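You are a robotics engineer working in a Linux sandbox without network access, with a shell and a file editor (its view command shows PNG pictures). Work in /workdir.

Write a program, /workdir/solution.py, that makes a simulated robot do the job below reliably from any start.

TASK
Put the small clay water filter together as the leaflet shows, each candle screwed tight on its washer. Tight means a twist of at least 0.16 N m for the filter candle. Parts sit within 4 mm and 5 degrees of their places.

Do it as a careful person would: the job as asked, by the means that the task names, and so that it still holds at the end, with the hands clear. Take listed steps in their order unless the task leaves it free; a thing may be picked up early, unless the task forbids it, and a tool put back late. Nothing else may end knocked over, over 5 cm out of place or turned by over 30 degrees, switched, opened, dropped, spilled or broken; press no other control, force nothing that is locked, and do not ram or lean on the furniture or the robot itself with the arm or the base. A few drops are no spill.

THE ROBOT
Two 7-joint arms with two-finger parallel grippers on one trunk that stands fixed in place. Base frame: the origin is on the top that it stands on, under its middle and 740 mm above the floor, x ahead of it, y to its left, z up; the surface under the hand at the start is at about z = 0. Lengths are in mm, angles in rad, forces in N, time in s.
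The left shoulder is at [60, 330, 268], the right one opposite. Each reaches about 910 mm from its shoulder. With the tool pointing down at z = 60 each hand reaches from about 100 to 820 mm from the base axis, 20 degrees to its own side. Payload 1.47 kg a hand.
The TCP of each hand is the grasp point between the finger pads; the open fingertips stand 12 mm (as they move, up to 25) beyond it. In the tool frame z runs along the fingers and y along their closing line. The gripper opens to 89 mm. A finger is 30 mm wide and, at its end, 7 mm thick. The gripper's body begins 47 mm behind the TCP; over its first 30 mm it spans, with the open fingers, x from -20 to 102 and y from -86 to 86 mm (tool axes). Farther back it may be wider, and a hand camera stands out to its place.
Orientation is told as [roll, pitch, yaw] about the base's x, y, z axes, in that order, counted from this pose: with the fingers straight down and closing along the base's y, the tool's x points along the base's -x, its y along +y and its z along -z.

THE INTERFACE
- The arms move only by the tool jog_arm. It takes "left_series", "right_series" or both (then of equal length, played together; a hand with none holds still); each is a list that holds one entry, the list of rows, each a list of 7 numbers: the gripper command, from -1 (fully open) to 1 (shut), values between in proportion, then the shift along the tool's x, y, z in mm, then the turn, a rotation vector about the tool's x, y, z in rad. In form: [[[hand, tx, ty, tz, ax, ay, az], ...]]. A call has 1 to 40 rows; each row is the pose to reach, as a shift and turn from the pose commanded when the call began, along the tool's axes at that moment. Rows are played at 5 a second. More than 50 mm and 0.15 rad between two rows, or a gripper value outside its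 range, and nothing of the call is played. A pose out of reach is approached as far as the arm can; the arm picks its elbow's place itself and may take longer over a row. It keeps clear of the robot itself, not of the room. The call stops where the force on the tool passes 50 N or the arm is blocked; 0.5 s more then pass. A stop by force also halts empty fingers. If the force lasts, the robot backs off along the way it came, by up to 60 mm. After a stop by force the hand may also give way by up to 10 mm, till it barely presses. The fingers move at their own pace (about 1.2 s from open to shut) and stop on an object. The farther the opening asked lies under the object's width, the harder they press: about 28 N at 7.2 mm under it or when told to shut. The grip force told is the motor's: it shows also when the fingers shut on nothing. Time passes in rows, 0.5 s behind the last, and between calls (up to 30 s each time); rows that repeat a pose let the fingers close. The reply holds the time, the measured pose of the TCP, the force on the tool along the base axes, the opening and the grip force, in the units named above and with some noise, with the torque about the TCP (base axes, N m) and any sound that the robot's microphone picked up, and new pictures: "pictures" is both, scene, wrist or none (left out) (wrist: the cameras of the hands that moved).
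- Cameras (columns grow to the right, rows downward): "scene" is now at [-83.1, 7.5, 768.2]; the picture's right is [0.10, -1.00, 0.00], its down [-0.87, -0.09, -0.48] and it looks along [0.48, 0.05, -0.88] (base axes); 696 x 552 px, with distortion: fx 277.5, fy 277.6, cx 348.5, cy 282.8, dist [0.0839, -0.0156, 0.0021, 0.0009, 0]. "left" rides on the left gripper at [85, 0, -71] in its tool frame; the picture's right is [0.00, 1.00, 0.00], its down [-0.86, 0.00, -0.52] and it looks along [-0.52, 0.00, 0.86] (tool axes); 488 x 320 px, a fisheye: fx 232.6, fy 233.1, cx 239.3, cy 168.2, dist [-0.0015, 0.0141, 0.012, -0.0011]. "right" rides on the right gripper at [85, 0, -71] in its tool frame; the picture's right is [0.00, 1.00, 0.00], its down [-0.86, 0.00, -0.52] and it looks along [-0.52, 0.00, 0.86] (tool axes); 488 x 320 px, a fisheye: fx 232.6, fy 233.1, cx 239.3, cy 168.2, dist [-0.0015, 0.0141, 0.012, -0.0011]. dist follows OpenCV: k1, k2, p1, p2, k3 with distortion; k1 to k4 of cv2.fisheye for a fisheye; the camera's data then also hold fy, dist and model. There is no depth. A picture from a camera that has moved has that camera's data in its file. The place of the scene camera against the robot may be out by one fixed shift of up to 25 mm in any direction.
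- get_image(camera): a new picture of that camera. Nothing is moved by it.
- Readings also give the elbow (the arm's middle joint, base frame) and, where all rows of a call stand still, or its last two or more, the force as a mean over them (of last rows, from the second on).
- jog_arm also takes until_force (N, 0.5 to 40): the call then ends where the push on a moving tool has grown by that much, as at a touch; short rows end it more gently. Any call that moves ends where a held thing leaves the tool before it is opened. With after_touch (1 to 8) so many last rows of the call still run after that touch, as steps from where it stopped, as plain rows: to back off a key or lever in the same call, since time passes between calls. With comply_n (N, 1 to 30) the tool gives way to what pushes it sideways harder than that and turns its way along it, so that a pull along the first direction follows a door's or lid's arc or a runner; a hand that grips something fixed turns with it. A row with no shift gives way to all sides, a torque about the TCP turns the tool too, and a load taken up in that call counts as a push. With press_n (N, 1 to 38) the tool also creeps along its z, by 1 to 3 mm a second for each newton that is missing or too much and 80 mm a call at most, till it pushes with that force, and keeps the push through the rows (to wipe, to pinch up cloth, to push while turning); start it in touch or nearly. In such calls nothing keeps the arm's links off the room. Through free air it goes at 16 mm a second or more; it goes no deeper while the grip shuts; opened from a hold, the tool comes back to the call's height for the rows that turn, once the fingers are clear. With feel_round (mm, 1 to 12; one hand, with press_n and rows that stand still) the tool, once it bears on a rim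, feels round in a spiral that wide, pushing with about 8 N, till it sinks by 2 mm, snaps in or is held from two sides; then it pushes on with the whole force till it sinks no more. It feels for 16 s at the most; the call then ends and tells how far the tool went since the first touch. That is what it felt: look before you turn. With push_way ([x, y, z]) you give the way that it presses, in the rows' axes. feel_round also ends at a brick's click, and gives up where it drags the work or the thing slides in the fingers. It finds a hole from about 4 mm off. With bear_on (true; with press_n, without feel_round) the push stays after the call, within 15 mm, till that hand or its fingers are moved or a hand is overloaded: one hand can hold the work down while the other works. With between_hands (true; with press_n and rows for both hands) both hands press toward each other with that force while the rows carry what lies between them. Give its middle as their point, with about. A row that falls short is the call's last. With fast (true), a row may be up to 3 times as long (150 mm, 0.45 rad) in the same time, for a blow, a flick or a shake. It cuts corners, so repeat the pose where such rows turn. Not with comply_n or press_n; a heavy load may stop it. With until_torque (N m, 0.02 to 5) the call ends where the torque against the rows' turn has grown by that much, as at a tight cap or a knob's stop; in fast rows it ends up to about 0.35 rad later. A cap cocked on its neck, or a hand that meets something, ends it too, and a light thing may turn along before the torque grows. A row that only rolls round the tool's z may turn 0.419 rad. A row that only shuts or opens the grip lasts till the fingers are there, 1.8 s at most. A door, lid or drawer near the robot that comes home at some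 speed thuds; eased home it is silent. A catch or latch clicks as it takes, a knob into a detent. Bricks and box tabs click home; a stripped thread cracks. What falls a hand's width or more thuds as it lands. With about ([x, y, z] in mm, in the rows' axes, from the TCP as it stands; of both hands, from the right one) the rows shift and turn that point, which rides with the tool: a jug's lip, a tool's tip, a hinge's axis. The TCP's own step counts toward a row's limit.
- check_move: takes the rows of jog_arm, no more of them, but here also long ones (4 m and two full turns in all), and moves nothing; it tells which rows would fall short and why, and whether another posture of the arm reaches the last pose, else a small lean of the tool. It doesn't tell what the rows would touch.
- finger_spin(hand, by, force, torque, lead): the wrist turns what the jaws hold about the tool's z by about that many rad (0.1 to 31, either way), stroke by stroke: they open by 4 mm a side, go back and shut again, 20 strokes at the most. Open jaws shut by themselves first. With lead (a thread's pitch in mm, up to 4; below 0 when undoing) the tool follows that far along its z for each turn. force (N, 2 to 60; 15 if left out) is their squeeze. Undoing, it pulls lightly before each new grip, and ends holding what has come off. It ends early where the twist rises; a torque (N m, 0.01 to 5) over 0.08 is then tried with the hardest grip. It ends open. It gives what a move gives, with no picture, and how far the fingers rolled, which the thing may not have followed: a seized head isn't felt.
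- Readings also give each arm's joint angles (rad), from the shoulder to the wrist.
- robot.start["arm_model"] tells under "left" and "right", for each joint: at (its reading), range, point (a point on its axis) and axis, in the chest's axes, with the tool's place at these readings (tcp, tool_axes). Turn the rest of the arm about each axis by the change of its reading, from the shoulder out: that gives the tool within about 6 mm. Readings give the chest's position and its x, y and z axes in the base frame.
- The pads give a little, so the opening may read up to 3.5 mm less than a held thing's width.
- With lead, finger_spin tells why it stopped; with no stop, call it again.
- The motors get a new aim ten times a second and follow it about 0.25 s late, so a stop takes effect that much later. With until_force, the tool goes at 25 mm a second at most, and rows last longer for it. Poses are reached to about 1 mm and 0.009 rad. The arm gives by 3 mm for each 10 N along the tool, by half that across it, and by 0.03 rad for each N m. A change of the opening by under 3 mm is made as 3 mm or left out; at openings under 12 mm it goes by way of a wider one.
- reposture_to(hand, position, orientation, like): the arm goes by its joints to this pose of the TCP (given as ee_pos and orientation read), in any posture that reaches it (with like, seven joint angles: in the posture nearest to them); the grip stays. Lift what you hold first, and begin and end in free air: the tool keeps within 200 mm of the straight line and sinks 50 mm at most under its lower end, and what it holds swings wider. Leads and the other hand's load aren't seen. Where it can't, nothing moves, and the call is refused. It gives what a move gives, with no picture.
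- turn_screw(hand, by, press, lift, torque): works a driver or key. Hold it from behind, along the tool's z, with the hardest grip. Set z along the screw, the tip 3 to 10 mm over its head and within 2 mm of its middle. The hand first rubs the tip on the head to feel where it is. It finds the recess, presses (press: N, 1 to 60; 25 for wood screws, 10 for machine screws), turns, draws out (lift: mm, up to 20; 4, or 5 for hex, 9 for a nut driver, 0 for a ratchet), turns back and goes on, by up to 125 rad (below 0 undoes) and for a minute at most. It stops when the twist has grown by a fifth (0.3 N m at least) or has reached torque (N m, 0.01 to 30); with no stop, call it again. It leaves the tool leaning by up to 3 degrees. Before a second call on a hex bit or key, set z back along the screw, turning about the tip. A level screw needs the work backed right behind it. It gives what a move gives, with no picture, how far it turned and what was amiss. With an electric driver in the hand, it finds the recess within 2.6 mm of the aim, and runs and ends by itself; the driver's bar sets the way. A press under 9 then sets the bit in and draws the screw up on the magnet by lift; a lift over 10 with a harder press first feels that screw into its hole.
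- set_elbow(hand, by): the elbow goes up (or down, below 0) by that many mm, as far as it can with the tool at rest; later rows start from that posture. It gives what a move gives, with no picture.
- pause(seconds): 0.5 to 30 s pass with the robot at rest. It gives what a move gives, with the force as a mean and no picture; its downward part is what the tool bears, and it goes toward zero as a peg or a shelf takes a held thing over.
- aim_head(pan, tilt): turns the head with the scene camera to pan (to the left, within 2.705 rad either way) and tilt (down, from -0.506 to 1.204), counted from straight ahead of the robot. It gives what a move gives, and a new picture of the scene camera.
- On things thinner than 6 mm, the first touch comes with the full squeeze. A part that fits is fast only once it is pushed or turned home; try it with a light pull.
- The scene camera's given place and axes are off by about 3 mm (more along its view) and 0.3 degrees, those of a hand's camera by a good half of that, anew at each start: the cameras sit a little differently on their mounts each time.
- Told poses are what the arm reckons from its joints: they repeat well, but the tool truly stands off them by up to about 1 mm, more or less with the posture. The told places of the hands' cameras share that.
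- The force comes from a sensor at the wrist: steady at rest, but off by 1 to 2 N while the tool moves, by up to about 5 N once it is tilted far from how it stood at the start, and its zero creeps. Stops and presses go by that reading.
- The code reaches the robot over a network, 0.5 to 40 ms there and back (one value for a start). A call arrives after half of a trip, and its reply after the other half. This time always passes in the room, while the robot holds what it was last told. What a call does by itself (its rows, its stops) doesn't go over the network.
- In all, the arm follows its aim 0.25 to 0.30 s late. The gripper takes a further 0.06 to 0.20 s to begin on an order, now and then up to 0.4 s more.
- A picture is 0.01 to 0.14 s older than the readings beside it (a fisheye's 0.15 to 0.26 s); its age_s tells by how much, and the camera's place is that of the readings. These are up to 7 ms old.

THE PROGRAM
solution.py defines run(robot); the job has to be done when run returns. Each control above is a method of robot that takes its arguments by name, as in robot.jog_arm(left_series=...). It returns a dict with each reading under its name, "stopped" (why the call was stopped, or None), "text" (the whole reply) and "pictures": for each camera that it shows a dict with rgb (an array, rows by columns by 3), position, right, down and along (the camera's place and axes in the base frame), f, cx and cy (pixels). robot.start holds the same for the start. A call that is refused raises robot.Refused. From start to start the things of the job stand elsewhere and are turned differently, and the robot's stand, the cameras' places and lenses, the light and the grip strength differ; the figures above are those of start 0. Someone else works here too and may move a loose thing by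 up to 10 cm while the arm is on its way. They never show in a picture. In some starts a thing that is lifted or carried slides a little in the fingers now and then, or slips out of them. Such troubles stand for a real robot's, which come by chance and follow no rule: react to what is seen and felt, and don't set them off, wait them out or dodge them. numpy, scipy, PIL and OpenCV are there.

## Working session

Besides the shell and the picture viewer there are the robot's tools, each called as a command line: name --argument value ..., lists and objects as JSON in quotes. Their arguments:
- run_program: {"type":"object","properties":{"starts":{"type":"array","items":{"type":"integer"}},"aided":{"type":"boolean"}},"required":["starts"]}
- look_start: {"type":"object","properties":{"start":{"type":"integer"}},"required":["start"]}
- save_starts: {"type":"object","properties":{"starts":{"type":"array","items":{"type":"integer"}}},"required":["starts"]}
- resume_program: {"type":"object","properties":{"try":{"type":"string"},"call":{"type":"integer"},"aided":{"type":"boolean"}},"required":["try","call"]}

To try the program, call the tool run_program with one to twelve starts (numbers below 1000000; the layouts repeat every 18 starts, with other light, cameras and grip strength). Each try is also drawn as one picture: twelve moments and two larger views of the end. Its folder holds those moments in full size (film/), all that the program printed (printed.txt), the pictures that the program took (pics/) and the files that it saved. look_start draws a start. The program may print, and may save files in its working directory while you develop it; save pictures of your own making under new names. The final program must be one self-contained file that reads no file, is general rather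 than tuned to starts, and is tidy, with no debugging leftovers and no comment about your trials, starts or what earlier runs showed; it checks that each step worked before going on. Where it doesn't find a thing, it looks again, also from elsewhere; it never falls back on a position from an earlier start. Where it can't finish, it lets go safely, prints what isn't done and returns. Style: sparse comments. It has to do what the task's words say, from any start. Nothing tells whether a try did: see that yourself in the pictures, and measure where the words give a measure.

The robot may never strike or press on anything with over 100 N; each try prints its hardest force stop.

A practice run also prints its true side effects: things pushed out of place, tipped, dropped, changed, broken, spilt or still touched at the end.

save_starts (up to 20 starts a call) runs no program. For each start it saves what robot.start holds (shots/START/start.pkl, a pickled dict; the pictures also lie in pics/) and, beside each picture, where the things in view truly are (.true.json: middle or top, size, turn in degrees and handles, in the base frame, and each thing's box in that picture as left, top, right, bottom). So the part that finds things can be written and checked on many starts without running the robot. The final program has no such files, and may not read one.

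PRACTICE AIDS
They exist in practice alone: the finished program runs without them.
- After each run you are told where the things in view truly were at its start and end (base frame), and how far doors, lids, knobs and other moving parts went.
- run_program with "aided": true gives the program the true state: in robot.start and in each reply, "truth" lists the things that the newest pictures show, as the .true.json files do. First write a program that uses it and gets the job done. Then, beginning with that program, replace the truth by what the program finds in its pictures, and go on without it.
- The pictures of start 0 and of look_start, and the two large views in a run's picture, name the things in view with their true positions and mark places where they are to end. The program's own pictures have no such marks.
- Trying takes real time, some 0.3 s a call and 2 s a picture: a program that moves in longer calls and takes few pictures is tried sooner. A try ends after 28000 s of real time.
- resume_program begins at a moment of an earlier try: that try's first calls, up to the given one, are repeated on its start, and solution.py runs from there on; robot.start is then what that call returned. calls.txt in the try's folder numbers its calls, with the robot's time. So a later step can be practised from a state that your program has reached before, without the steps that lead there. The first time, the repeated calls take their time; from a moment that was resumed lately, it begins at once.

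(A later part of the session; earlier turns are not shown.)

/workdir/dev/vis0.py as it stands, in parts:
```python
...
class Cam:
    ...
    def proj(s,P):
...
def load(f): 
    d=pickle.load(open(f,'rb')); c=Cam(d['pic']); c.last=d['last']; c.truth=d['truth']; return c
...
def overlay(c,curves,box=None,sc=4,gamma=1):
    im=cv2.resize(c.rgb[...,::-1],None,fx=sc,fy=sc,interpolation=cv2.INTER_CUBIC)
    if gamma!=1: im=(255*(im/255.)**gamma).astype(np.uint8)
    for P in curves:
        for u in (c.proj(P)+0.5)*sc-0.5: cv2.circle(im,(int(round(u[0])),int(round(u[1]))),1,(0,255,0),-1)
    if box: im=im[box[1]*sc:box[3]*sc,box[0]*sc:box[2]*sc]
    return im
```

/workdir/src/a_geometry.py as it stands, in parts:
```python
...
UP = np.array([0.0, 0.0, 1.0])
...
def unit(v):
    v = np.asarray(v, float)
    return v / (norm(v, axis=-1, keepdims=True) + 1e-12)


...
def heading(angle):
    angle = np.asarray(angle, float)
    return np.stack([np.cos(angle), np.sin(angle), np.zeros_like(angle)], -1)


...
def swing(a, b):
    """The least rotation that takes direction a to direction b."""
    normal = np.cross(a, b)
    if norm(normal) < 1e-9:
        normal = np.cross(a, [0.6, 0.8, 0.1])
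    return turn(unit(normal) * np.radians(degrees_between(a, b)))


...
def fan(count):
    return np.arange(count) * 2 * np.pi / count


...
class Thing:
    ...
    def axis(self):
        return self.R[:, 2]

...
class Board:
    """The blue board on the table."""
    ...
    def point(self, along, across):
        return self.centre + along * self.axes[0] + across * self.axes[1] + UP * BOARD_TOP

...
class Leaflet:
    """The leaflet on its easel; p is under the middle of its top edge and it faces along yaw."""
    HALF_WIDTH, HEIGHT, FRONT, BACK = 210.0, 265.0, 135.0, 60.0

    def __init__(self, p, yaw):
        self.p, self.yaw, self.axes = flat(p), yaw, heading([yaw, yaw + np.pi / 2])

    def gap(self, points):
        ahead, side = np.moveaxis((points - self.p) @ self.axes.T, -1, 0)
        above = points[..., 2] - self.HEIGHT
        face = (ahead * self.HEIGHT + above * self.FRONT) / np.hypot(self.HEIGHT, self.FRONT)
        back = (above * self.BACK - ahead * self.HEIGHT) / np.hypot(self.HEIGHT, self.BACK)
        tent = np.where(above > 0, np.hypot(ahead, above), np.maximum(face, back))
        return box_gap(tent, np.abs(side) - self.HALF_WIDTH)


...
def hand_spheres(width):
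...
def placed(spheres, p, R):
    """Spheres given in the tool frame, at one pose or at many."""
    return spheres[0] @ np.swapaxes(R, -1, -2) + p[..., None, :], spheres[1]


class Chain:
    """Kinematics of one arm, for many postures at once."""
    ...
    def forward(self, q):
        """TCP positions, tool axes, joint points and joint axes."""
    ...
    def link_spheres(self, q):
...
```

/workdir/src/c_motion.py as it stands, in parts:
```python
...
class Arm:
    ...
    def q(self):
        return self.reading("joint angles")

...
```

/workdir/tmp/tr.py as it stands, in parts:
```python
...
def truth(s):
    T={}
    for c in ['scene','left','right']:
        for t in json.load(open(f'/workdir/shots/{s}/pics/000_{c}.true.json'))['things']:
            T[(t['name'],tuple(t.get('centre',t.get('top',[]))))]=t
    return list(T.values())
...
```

```bash
cd /workdir; python3 - <<'E'
import pickle,glob,numpy as np
np.set_printoptions(precision=0,suppress=True,linewidth=200)
for f in sorted(glob.glob('runs/014_start26/0*.pkl'))[:32]:
    d=pickle.load(open(f,'rb'))
    l=[(t['centre'],t['yaw'],t['tilt'],t['size']) for t in d['truth'] if 'leaflet' in t['name']]
    print(f[-18:],np.degrees(d['last']['left_joint angles']),l)
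E
```

```text
t26/000_scene0.pkl [  61.  -40.  -24.  127.  -15.   91. -138.] [([230.0, 460.0, 133.0], 90.0, 0, [420.0, 193.0, 265.0])]
t26/001_scene1.pkl [-41. -30.  -1. 109.  -1. 100.   1.] [([230.0, 460.0, 133.0], 90.0, 0, [420.0, 193.0, 265.0])]
t26/002_survey.pkl [-41. -30.  -1. 109.  -1. 100.   1.] [([230.0, 460.0, 133.0], 90.0, 0, [420.0, 193.0, 265.0])]
t26/003_survey.pkl [-41. -30.  -1. 109.  -1. 100.   1.] [([230.0, 460.0, 133.0], 90.0, 0, [420.0, 193.0, 265.0])]
t26/004_survey.pkl [ 31. -15.   1. 117.  -0.  62.   1.] []
t26/005_survey.pkl [  8. -28.   1. 128.  -2.  65.   9.] [([230.0, 460.0, 133.0], 90.0, 0, [420.0, 193.0, 265.0])]
t26/006_survey.pkl [-17. -22.  -1. 123.  -3.  64.  13.] [([230.0, 460.0, 133.0], 90.0, 0, [420.0, 193.0, 265.0])]
t26/007_survey.pkl [-28.  -1.  -9. 102.  -7.  65.  26.] [([230.0, 460.0, 133.0], 90.0, 0, [420.0, 193.0, 265.0])]
/008_upper_pot.pkl [-14. -31.   1. 149. -21.  48.  59.] [([230.0, 460.0, 133.0], 90.0, 0, [420.0, 193.0, 265.0])]
/009_upper_pot.pkl [-36. -34.  -0. 151.  14.  50. 136.] [([230.0, 460.0, 133.0], 90.0, 0, [420.0, 193.0, 265.0])]
/010_upper_pot.pkl [ -0.   2.   5. 120. 150. -56. 130.] [([230.0, 460.0, 133.0], 90.0, 0, [420.0, 193.0, 265.0])]
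/011_upper_pot.pkl [-17.  30.  -1.  76.  -8. 100. -17.] [([230.0, 460.0, 133.0], 90.0, 0, [420.0, 193.0, 265.0])]
/012_upper_pot.pkl [-45.   4.  -2. 113.  23.  76.  16.] [([230.0, 460.0, 133.0], 90.0, 0, [420.0, 193.0, 265.0])]
/013_upper_pot.pkl [  6.  32.  -0.  86. -29.  99. -31.] [([230.0, 460.0, 133.0], 90.0, 0, [420.0, 193.0, 265.0])]
/014_upper_pot.pkl [-71.  27.  -2.  97.  35. 101.  90.] [([241.0, 461.0, 134.0], 91.0, 1, [420.0, 193.0, 265.0])]
tart26/015_lid.pkl [  9.  26.   0.  86. -17.  83. 134.] [([238.0, 461.0, 133.0], 92.0, 0, [420.0, 193.0, 265.0])]
tart26/016_lid.pkl [ -13.   12.   -7.  110. -153.  -46.  -10.] [([238.0, 461.0, 133.0], 92.0, 0, [420.0, 193.0, 265.0])]
tart26/017_lid.pkl [ 14.  19.   1. 100. -22.  72. -73.] [([238.0, 461.0, 133.0], 92.0, 0, [420.0, 193.0, 265.0])]
tart26/018_lid.pkl [-18.  22.  -3.  95.  22.  76.  69.] [([238.0, 461.0, 133.0], 92.0, 0, [420.0, 193.0, 265.0])]
t26/019_candle.pkl [ 55. -10.   0. 153. -27.  50. 135.] [([238.0, 461.0, 133.0], 92.0, 0, [420.0, 193.0, 265.0])]
t26/020_candle.pkl [ 65.   7.  -2. 138. 144. -41.  66.] [([238.0, 461.0, 133.0], 92.0, 0, [420.0, 193.0, 265.0])]
t26/021_candle.pkl [  68.   23.    3.  128.  147.  -58. -129.] [([238.0, 461.0, 133.0], 92.0, 0, [420.0, 193.0, 265.0])]
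t26/022_candle.pkl [  -9.   28.   -1.  117. -148.  -69.  -61.] [([238.0, 461.0, 133.0], 92.0, 0, [420.0, 193.0, 265.0])]
t26/023_candle.pkl [ 60.   4.  10. 144. -43.  70. -49.] [([238.0, 461.0, 133.0], 92.0, 0, [420.0, 193.0, 265.0])]
/024_lower_pot.pkl [ 19. -36.  -0. 151.   6.  43. -15.] [([238.0, 461.0, 133.0], 92.0, 0, [420.0, 193.0, 265.0])]
/025_lower_pot.pkl [  32.  -34.   -1.  149.  -12.   51. -142.] [([238.0, 461.0, 133.0], 92.0, 0, [420.0, 193.0, 265.0])]
/026_lower_pot.pkl [ 36.  14.   3.  97. -16.  87. -54.] []
/027_lower_pot.pkl [  8.  35.  -1.  69.  16. 105. -17.] [([238.0, 461.0, 133.0], 92.0, 0, [420.0, 193.0, 265.0])]
/028_lower_pot.pkl [ -1. -10.  -0. 127.  24.  69.  86.] [([238.0, 461.0, 133.0], 92.0, 0, [420.0, 193.0, 265.0])]
/029_lower_pot.pkl [ 62.  -6.   5. 138. -49.  72. -32.] [([238.0, 461.0, 133.0], 92.0, 0, [420.0, 193.0, 265.0])]
/030_lower_pot.pkl [ -8.  37.  -0.  77.  29. 104.  31.] [([238.0, 461.0, 133.0], 92.0, 0, [420.0, 193.0, 265.0])]
rt26/031_plate.pkl [-41. -29.  -1. 109.  -1. 100.   1.] [([238.0, 461.0, 133.0], 92.0, 0, [420.0, 193.0, 265.0])]
```

```bash
cd /workdir; cat > tmp/leaf.py <<'E'
import sys; sys.path.insert(0,'dev')
from vis0 import *
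import glob
fs=['runs/014_start26/011_upper_pot.pkl','runs/014_start26/013_upper_pot.pkl','runs/014_start26/006_survey.pkl','runs/014_start26/001_scene1.pkl','runs/015_start21/001_scene1.pkl','runs/015_start21/005_survey.pkl']
ims=[]
for f in fs:
    c=load(f)
    if not c.fish:
        pass
    ctr,yaw=((230,460),0) if '26' in f else ((414,448),np.radians(-46))
    a=np.array([np.cos(yaw),np.sin(yaw),0]);s=np.array([-a[1],a[0],0]);o=np.array([*ctr,0])
    def L(p,q): return np.linspace(o+p[0]*a+p[1]*s+[0,0,p[2]],o+q[0]*a+q[1]*s+[0,0,q[2]],40)
    T=float(sys.argv[1]);B=float(sys.argv[2]);F=96
    cur=[L((T,-210,265),(T,210,265)),L((F,-210,0),(F,210,0)),L((T,-210,265),(F,-210,0)),L((T,210,265),(F,210,0)),L((B,-210,0),(B,210,0)),L((B,-210,0),(F,-210,0))]
    im=overlay(c,cur,sc=2)
    if not c.fish: im=im[200:840,0:976]
    ims.append(im)
cv2.imwrite('tmp/v.png',np.vstack([np.hstack(ims[i:i+2]) for i in (0,2,4)]))
E
python3 tmp/leaf.py -39 -96
```

```text
(no output)
```

View /workdir/tmp/v.png

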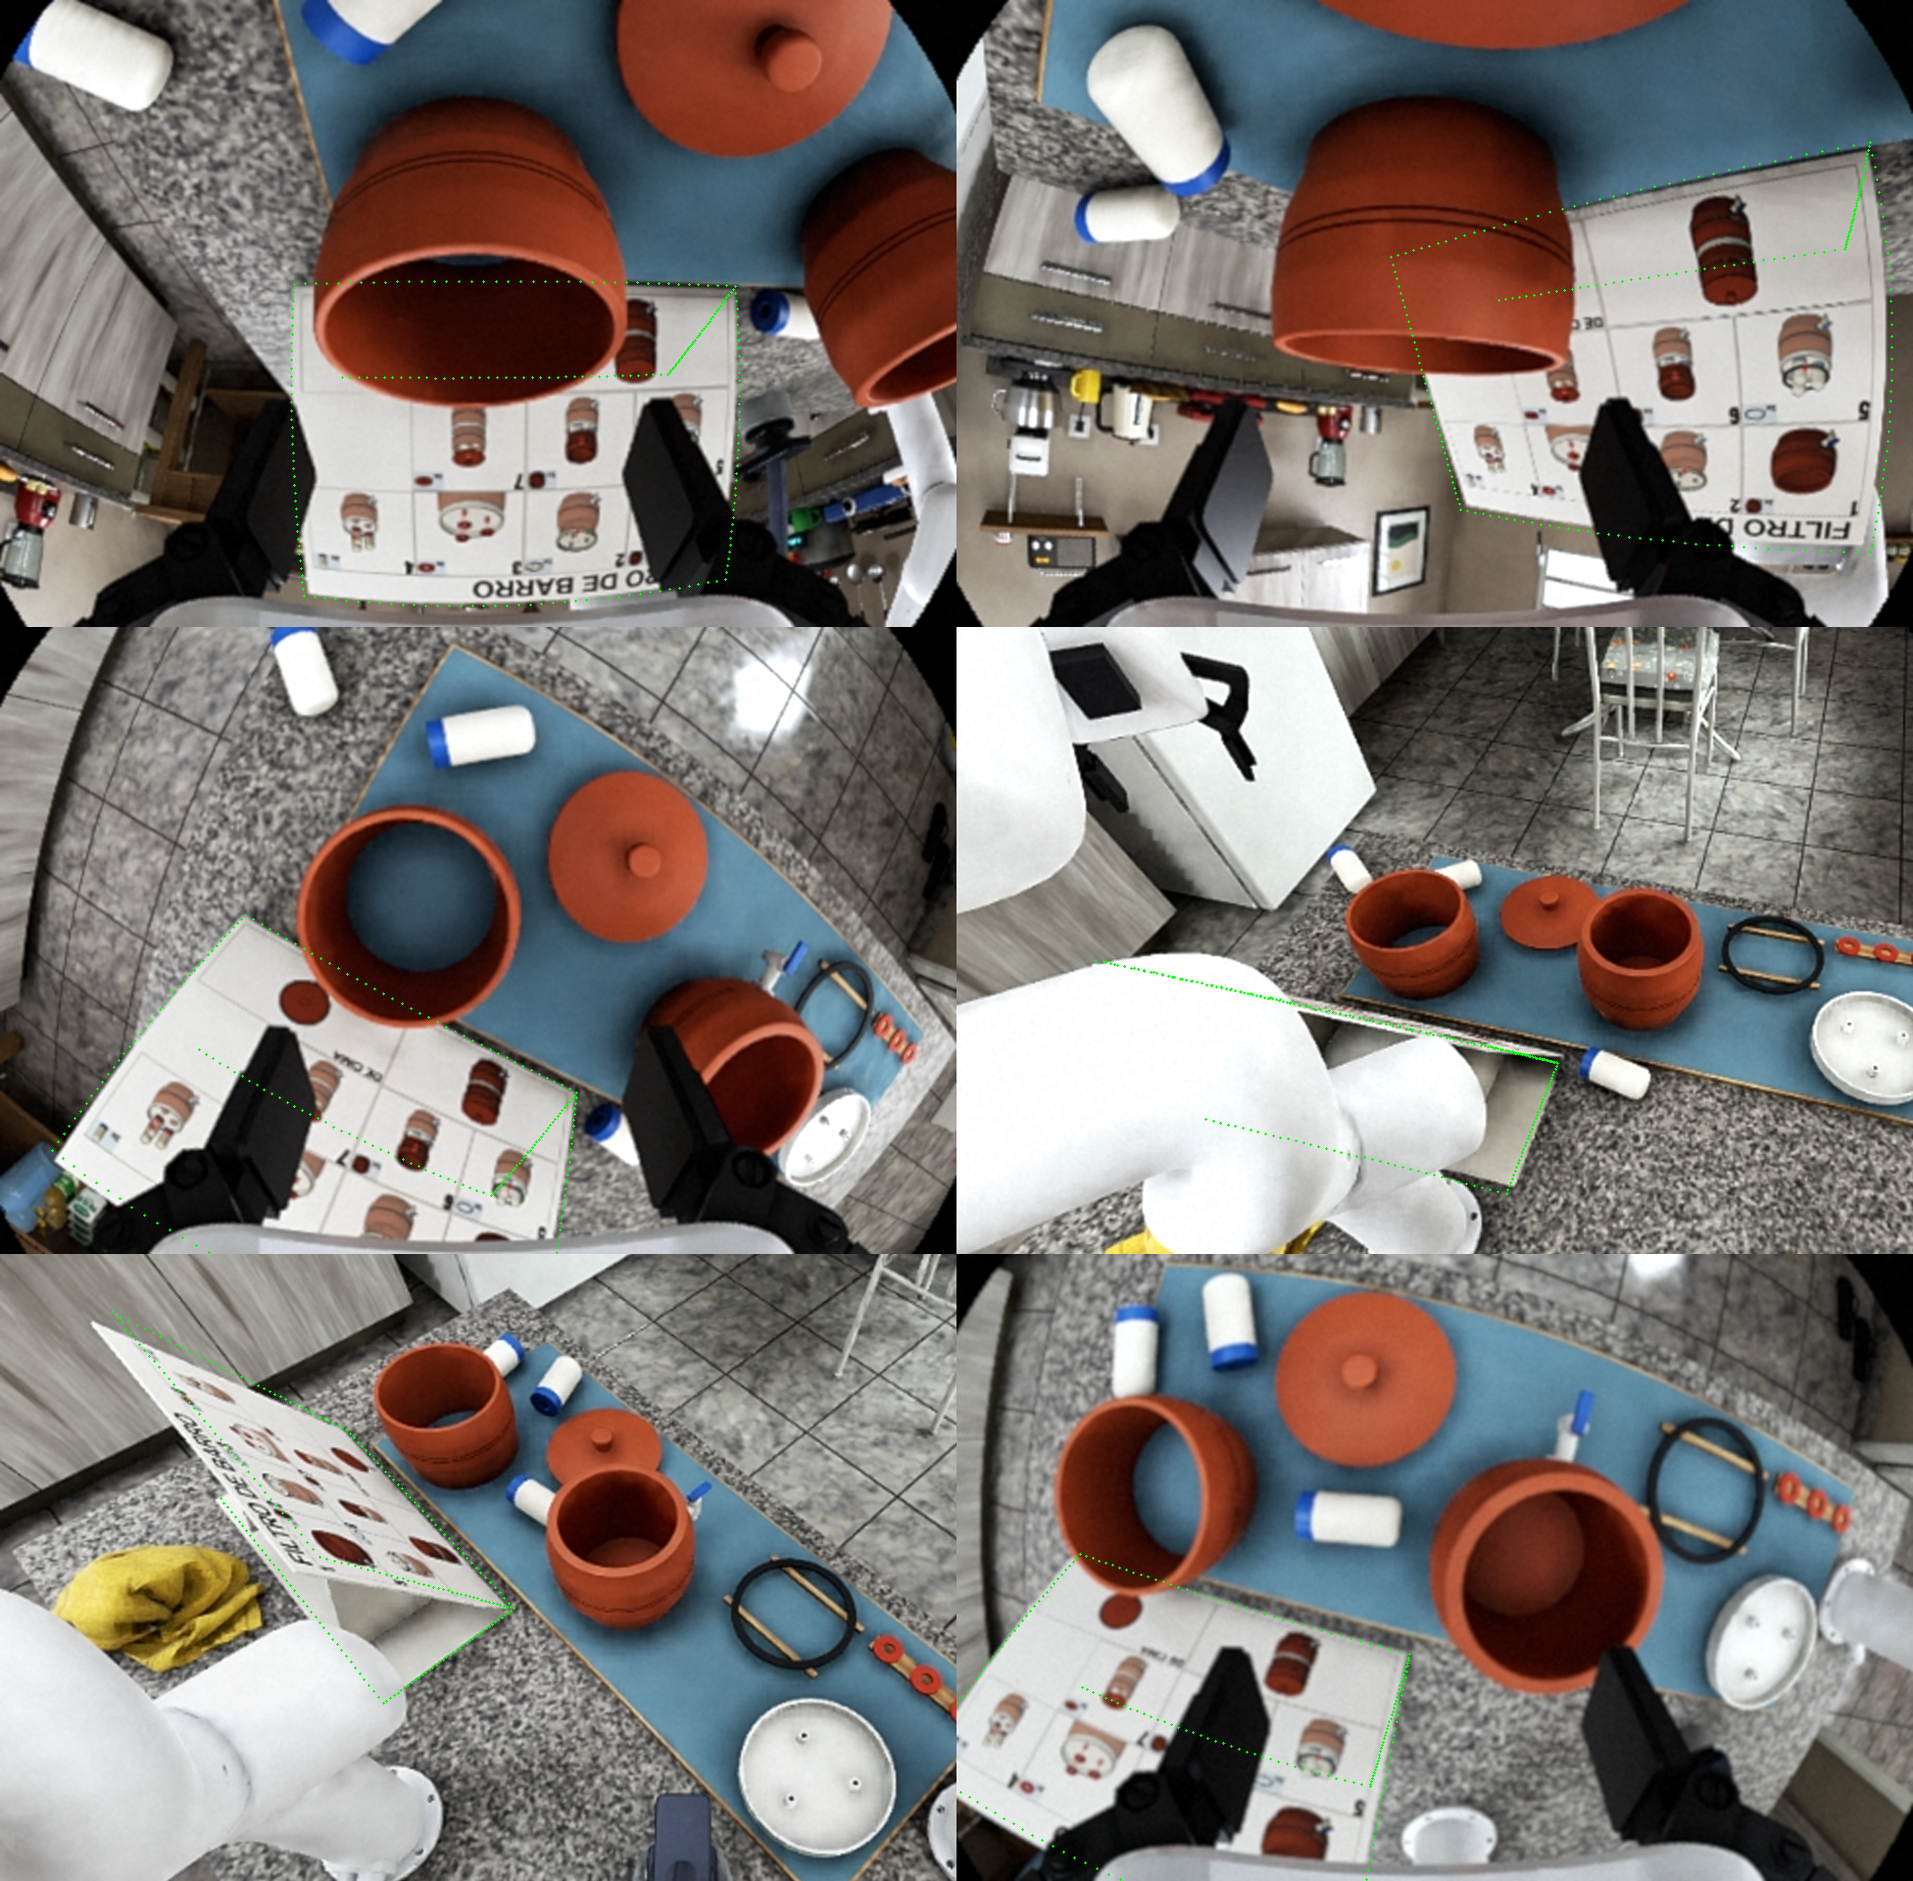

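```bash
cd /workdir; sed -i 's/210.0, 265.0, 135.0, 60.0/210.0, 265.0, 153.0, 45.0/' src/a_geometry.py; cat > tmp/col.py <<'E'
import sys; sys.path.insert(0,'dev'); sys.path.insert(0,'src')
from vis0 import *
import glob
from a_geometry import *
np.set_printoptions(precision=0,suppress=True,linewidth=220)
for d in sorted(glob.glob('runs/01[345]_start*')):
    try: T=pickle.load(open(d+'/truth.pkl','rb'))
    except: continue
    g=lambda n:[t for t in T if n in t['name']]
    b=g('board')[0]; B=Board(b['centre'],np.radians(b['yaw']))
    cd=[t for t in g('candle') if t['name']=='filter candle' and t['tilt']>80]
    pts={'lid':np.array(g('lid')[0]['centre'])*[1,1,0]+heading(fan(12))*50+UP*30,'board':np.array([B.point(u,v) for u in(-190,-170,-150) for v in(60,80,100)]),
     'plate':np.array(g('plate')[0]['centre'])*[1,1,0]+heading(fan(12))*20+UP*24,'ring':np.array(g('ring')[0]['centre'])*[1,1,0]+heading(fan(12))*74.5+UP*25,
     'wash':np.array(g('washer')[0]['centre'])*[1,1,0]+heading(fan(12))*12.5+UP*23,'blue':np.array([np.array(t['centre'])+heading(np.radians(t['yaw']+90))*39+UP*21 for t in cd]),
     'cand':np.array([np.array(t['centre'])+UP*21 for t in cd]),'gran':np.array([B.point(u,v)-UP*12 for u in np.arange(-190,-100,7) for v in(200,220,240)])}
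    for idx in (1,3,5):
        f=glob.glob(d+f'/00{idx}*.pkl')[0]; c=load(f); out=f'{d[-7:]} {idx} '
        for k,P in pts.items():
            uv=c.proj(P); ok=(uv[:,0]>0)&(uv[:,0]<c.rgb.shape[1]-1)&(uv[:,1]>0)&(uv[:,1]<c.rgb.shape[0]-1)
            if not ok.any() or (idx==1 and k in('wash','blue','cand','ring')): continue
            v=np.median(c.rgb[uv[ok,1].round().astype(int),uv[ok,0].round().astype(int)],0)
            out+=f'{k}{int(v[0])},{int(v[1])},{int(v[2])} '
        if idx>1 and d[-1] in '56401': print(out)
E
python3 tmp/col.py
cat > tmp/sph.py <<'E'
import sys; sys.path.insert(0,'dev'); sys.path.insert(0,'src')
from vis0 import *
from a_geometry import *
st=pickle.load(open('shots/0/start.pkl','rb'))
ims=[]
for f,h in (('runs/014_start26/027_lower_pot.pkl','right'),('runs/012_start2/u5.pkl','left'),('runs/012_start2/u6.pkl','left'),('runs/014_start26/033_plate.pkl','left'),('runs/015_start21/001_scene1.pkl','left'),('runs/015_start21/000_scene0.pkl','right')):
    c=load(f); ch=Chain(st,h); q=np.array(c.last[h+'_joint angles'])
    C,r=ch.link_spheres(q); Hc,Hr=placed(hand_spheres(c.last[h+'_gripper_width']),*ch.forward(q)[:2])
    cur=[]
    for x,rr in zip(np.vstack([C[0],Hc[0]]),np.r_[r,Hr]):
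        v=unit(x-c.p); Rm=swing(UP,v); cur.append(x+(heading(fan(int(rr)+6))*rr)@Rm.T)
    im=overlay(c,cur,sc=2)
    if not c.fish: im=im[0:640,0:976] if h=='left' else im[0:640,-976:]
    ims.append(im)
cv2.imwrite('tmp/v.png',np.vstack([np.hstack(ims[i:i+2]) for i in (0,2,4)]))
E
python3 tmp/sph.py
```

```text
start14 3 board120,165,182 plate254,253,250 ring37,37,37 wash212,86,63 blue69,126,214 gran177,172,163 
start14 5 lid163,73,46 board102,125,141 plate231,231,229 ring32,39,43 wash179,99,86 blue52,103,178 cand231,229,222 gran122,118,113 
_start5 3 board93,129,147 plate234,230,228 ring22,23,26 wash179,78,56 gran130,123,118 
_start5 5 lid190,89,55 board104,125,115 plate254,255,254 ring35,41,43 wash211,115,95 blue86,137,214 cand246,247,238 gran124,118,112 
start26 3 board105,142,160 plate238,238,233 ring28,29,28 wash198,77,55 blue61,116,195 cand237,235,225 gran152,147,141 
start26 5 lid163,71,44 board94,118,117 plate251,254,255 ring35,37,41 wash198,102,88 blue42,95,187 cand241,241,238 gran108,106,103 
start20 3 board101,155,181 plate229,251,255 ring26,32,36 wash194,101,82 blue227,248,255 cand225,245,250 gran146,158,159 
start20 5 lid165,72,46 board90,92,65 plate241,240,237 ring36,37,36 wash194,89,71 blue240,237,229 cand230,227,218 gran125,120,113 
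start21 3 lid190,95,66 board95,137,157 plate225,227,226 ring32,38,45 wash166,109,89 gran127,125,120 
start21 5 lid186,92,61 board108,130,141 plate248,252,253 ring54,72,85 wash194,131,114 blue65,125,212 cand247,251,247 gran36,36,37 
start24 3 lid183,84,52 board85,119,136 plate254,254,247 ring38,50,55 wash203,123,107 blue52,93,137 cand255,252,243 gran136,130,122 
start24 5 lid200,75,41 board91,101,75 plate255,237,213 ring37,32,30 wash228,109,82 blue65,105,167 cand254,249,220 gran48,34,29 
start31 3 board96,147,170 plate230,248,250 ring25,29,33 wash183,78,58 blue41,95,191 cand188,106,77 gran141,150,151 
start31 5 lid153,70,48 board80,111,114 plate229,236,240 ring28,32,37 wash170,88,74 blue38,83,166 cand227,232,233 gran93,95,94 
start35 3 board97,132,144 plate232,229,221 ring27,31,31 wash184,77,55 blue72,96,152 cand189,136,118 gran144,138,130 
start35 5 lid189,81,51 board114,103,72 plate255,255,255 ring32,34,35 wash179,87,65 blue58,109,212 cand255,255,255 gran123,118,112 
```

View /workdir/tmp/v.png

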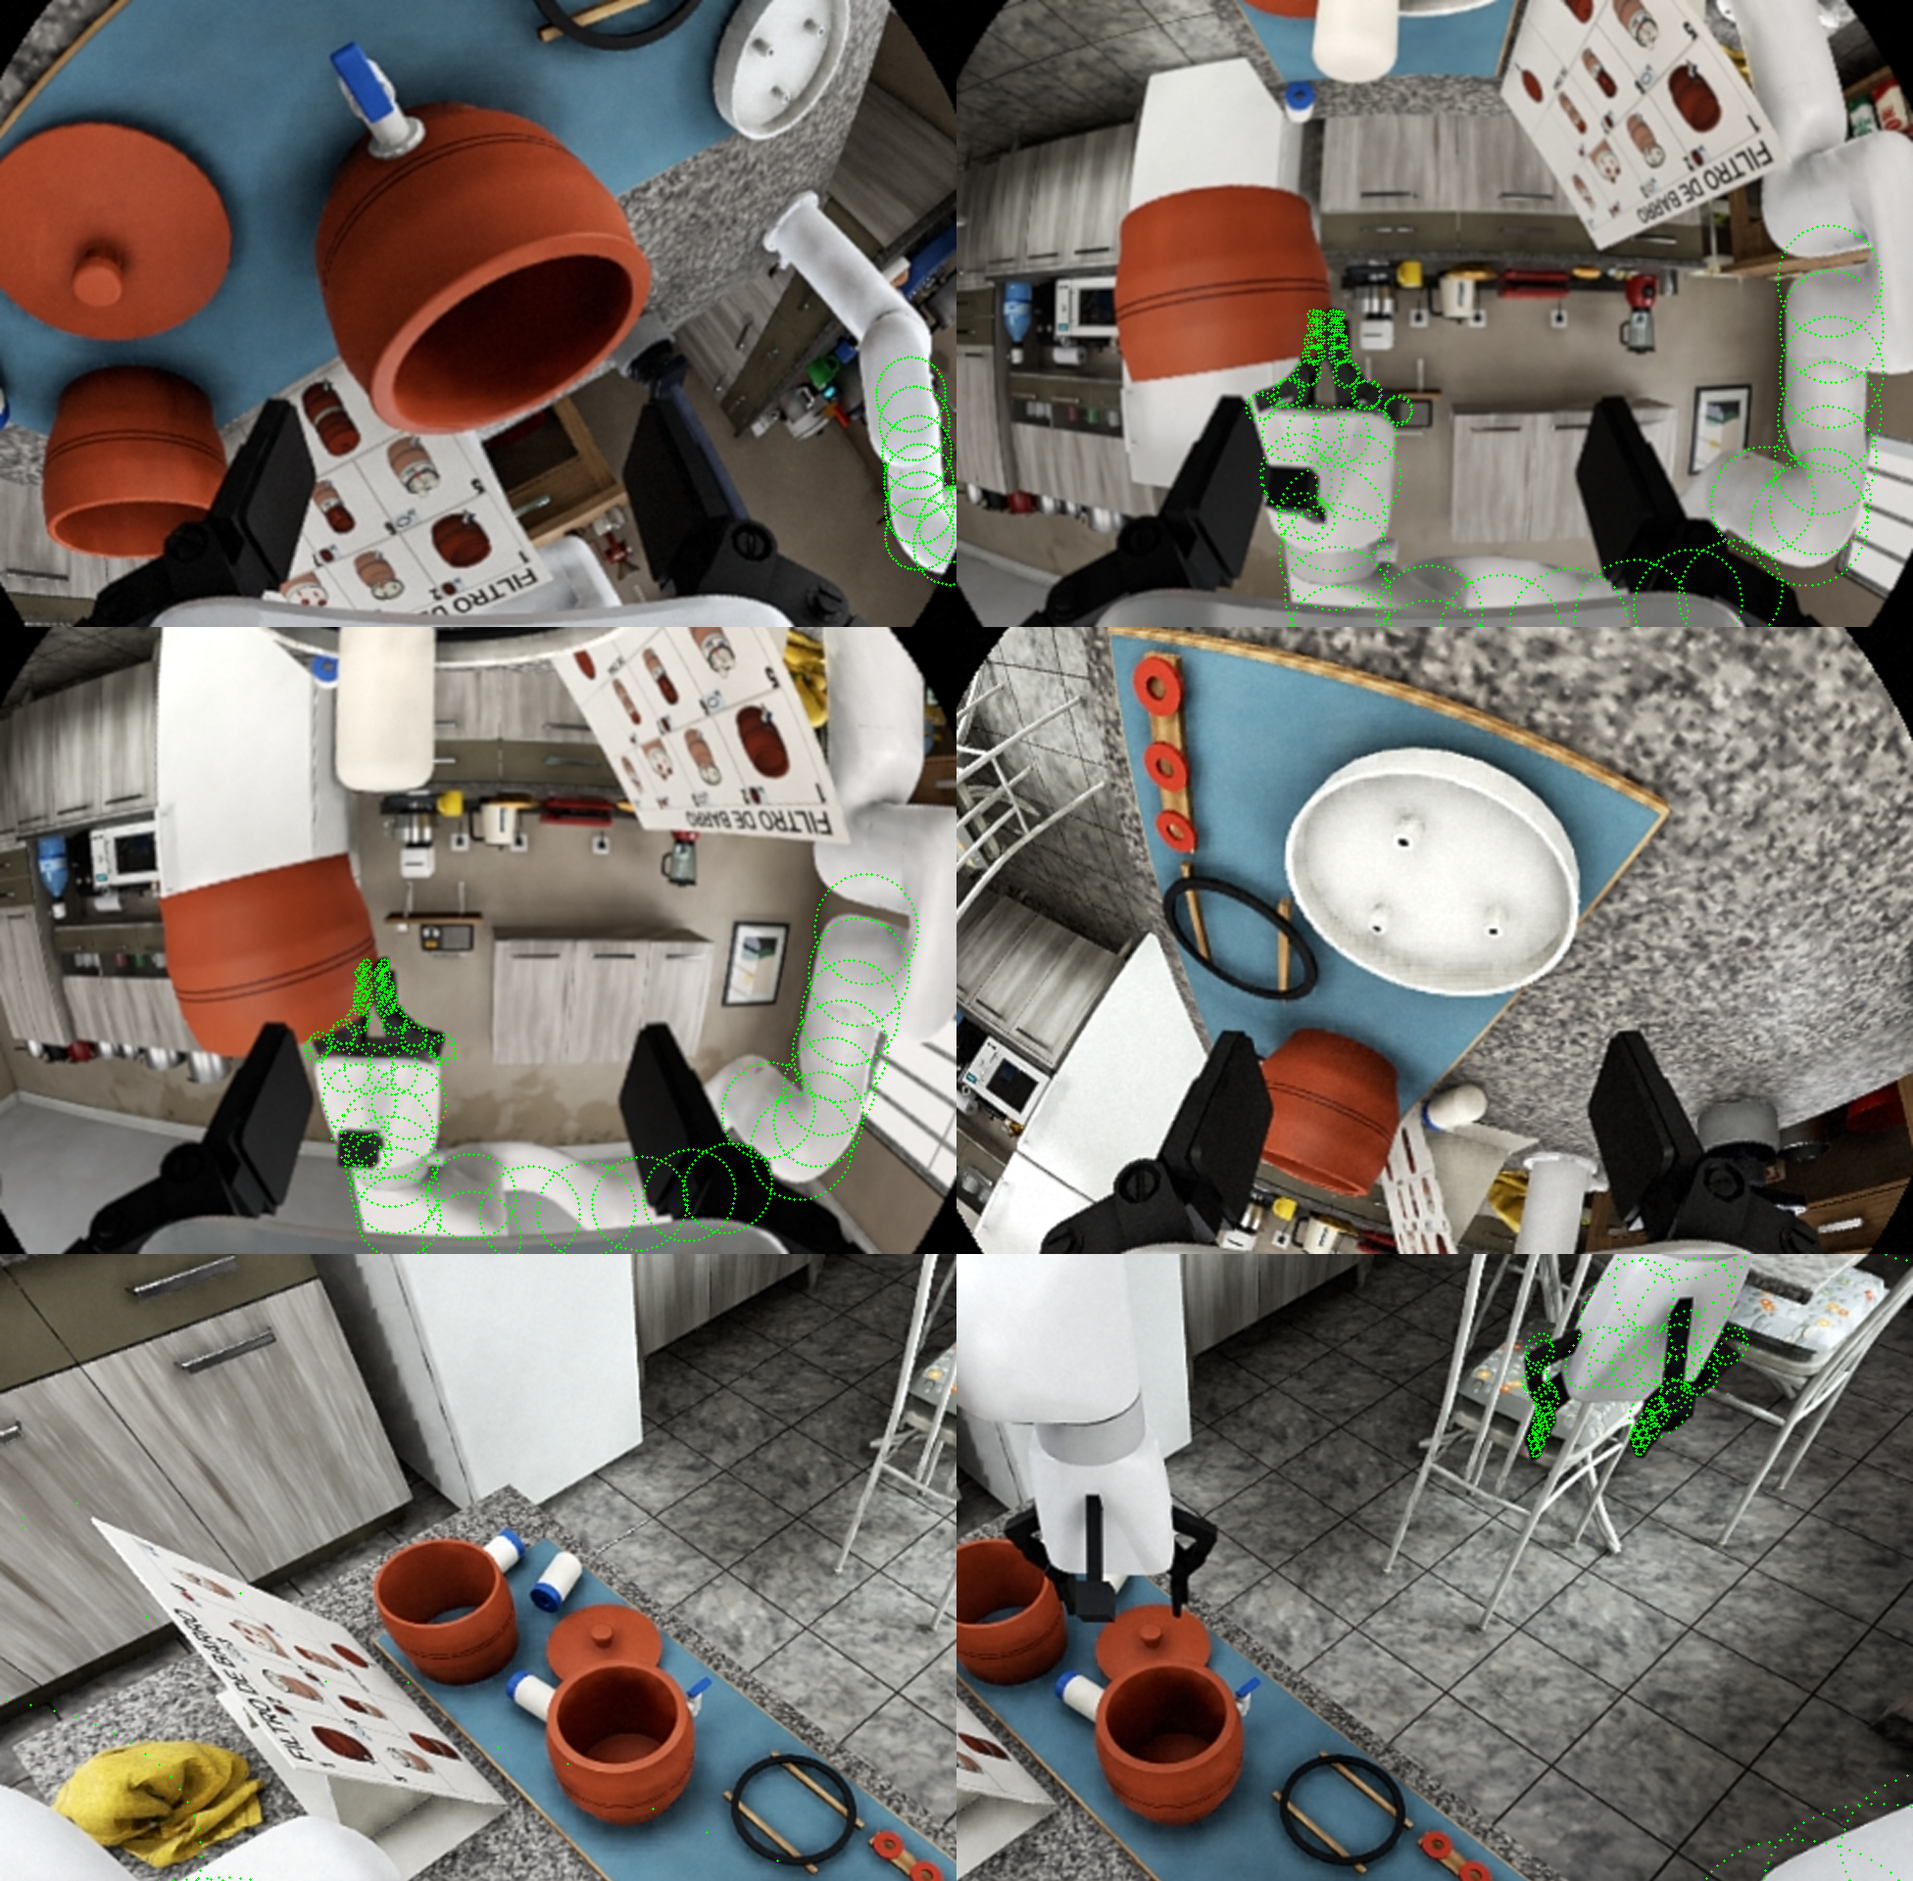

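```bash
cd /workdir; cat > tmp/sph.py <<'E'
import sys; sys.path.insert(0,'dev'); sys.path.insert(0,'src')
from vis0 import *
from a_geometry import *
import glob
st=pickle.load(open('shots/0/start.pkl','rb'))
ims=[]
off,rad=float(sys.argv[1]),float(sys.argv[2])
for f,h,ctr in (('runs/012_start2/u5.pkl','left',(230,460,0)),('runs/012_start2/u6.pkl','left',(230,460,0)),('runs/014_start26/000_scene0.pkl','left',(230,460,0)),('runs/014_start26/001_scene1.pkl','left',(230,460,0)),('runs/014_start26/034_plate.pkl','left',(238,461,2)),('runs/014_start26/029_lower_pot.pkl','left',(238,461,2))):
    c=load(f); ch=Chain(st,h); q=np.array(c.last[h+'_joint angles'])
    _,_,P,A=ch.forward(q); P=P[0];A=A[0]; lat=A[1]*ch.axis[0,2]; u=unit(P[2]-P[1])
    cur=[]
    for k in (0,50,100,140):
      for o in (off,off+15):
        cur.append(P[1]+lat*o+u*k+(heading(fan(50))*rad)@swing(UP,lat).T)
    cur.append(P[1]-lat*50+(heading(fan(50))*50)@swing(UP,lat).T)
    yaw=np.radians(ctr[2]);a=heading(yaw);s=heading(yaw+np.pi/2);o=np.array([*ctr[:2],0])
    def L(p,q): return np.linspace(o+p[0]*a+p[1]*s+[0,0,p[2]],o+q[0]*a+q[1]*s+[0,0,q[2]],60)
    T=-57;F=96
    cur+=[L((T,-210,265),(T,210,265)),L((F,-210,0),(F,210,0)),L((T,-210,265),(F,-210,0)),L((T,210,265),(F,210,0))]
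    im=overlay(c,cur,sc=4); u0=(c.proj(P[1])*4).astype(int); x=np.clip(u0[0]-400,0,im.shape[1]-640); y=np.clip(u0[1]-320,0,im.shape[0]-700)
    ims.append(im[y:y+700,x:x+640]); print(np.degrees(q).round())
cv2.imwrite('tmp/v.png',np.vstack([np.hstack(ims[i:i+3]) for i in (0,3)]))
E
python3 tmp/sph.py 85 48
```

```text
[  1.  -2.  -1.  91.  -0.  91. -90.]
[  1.  -2.  -1.  91.  -0.  91. -90.]
[  61.  -40.  -24.  127.  -15.   91. -138.]
[-41. -30.  -1. 109.  -1. 100.   1.]
[-41. -29.  -1. 109.  -1. 100.   1.]
[ 62.  -6.   5. 138. -49.  72. -32.]
```

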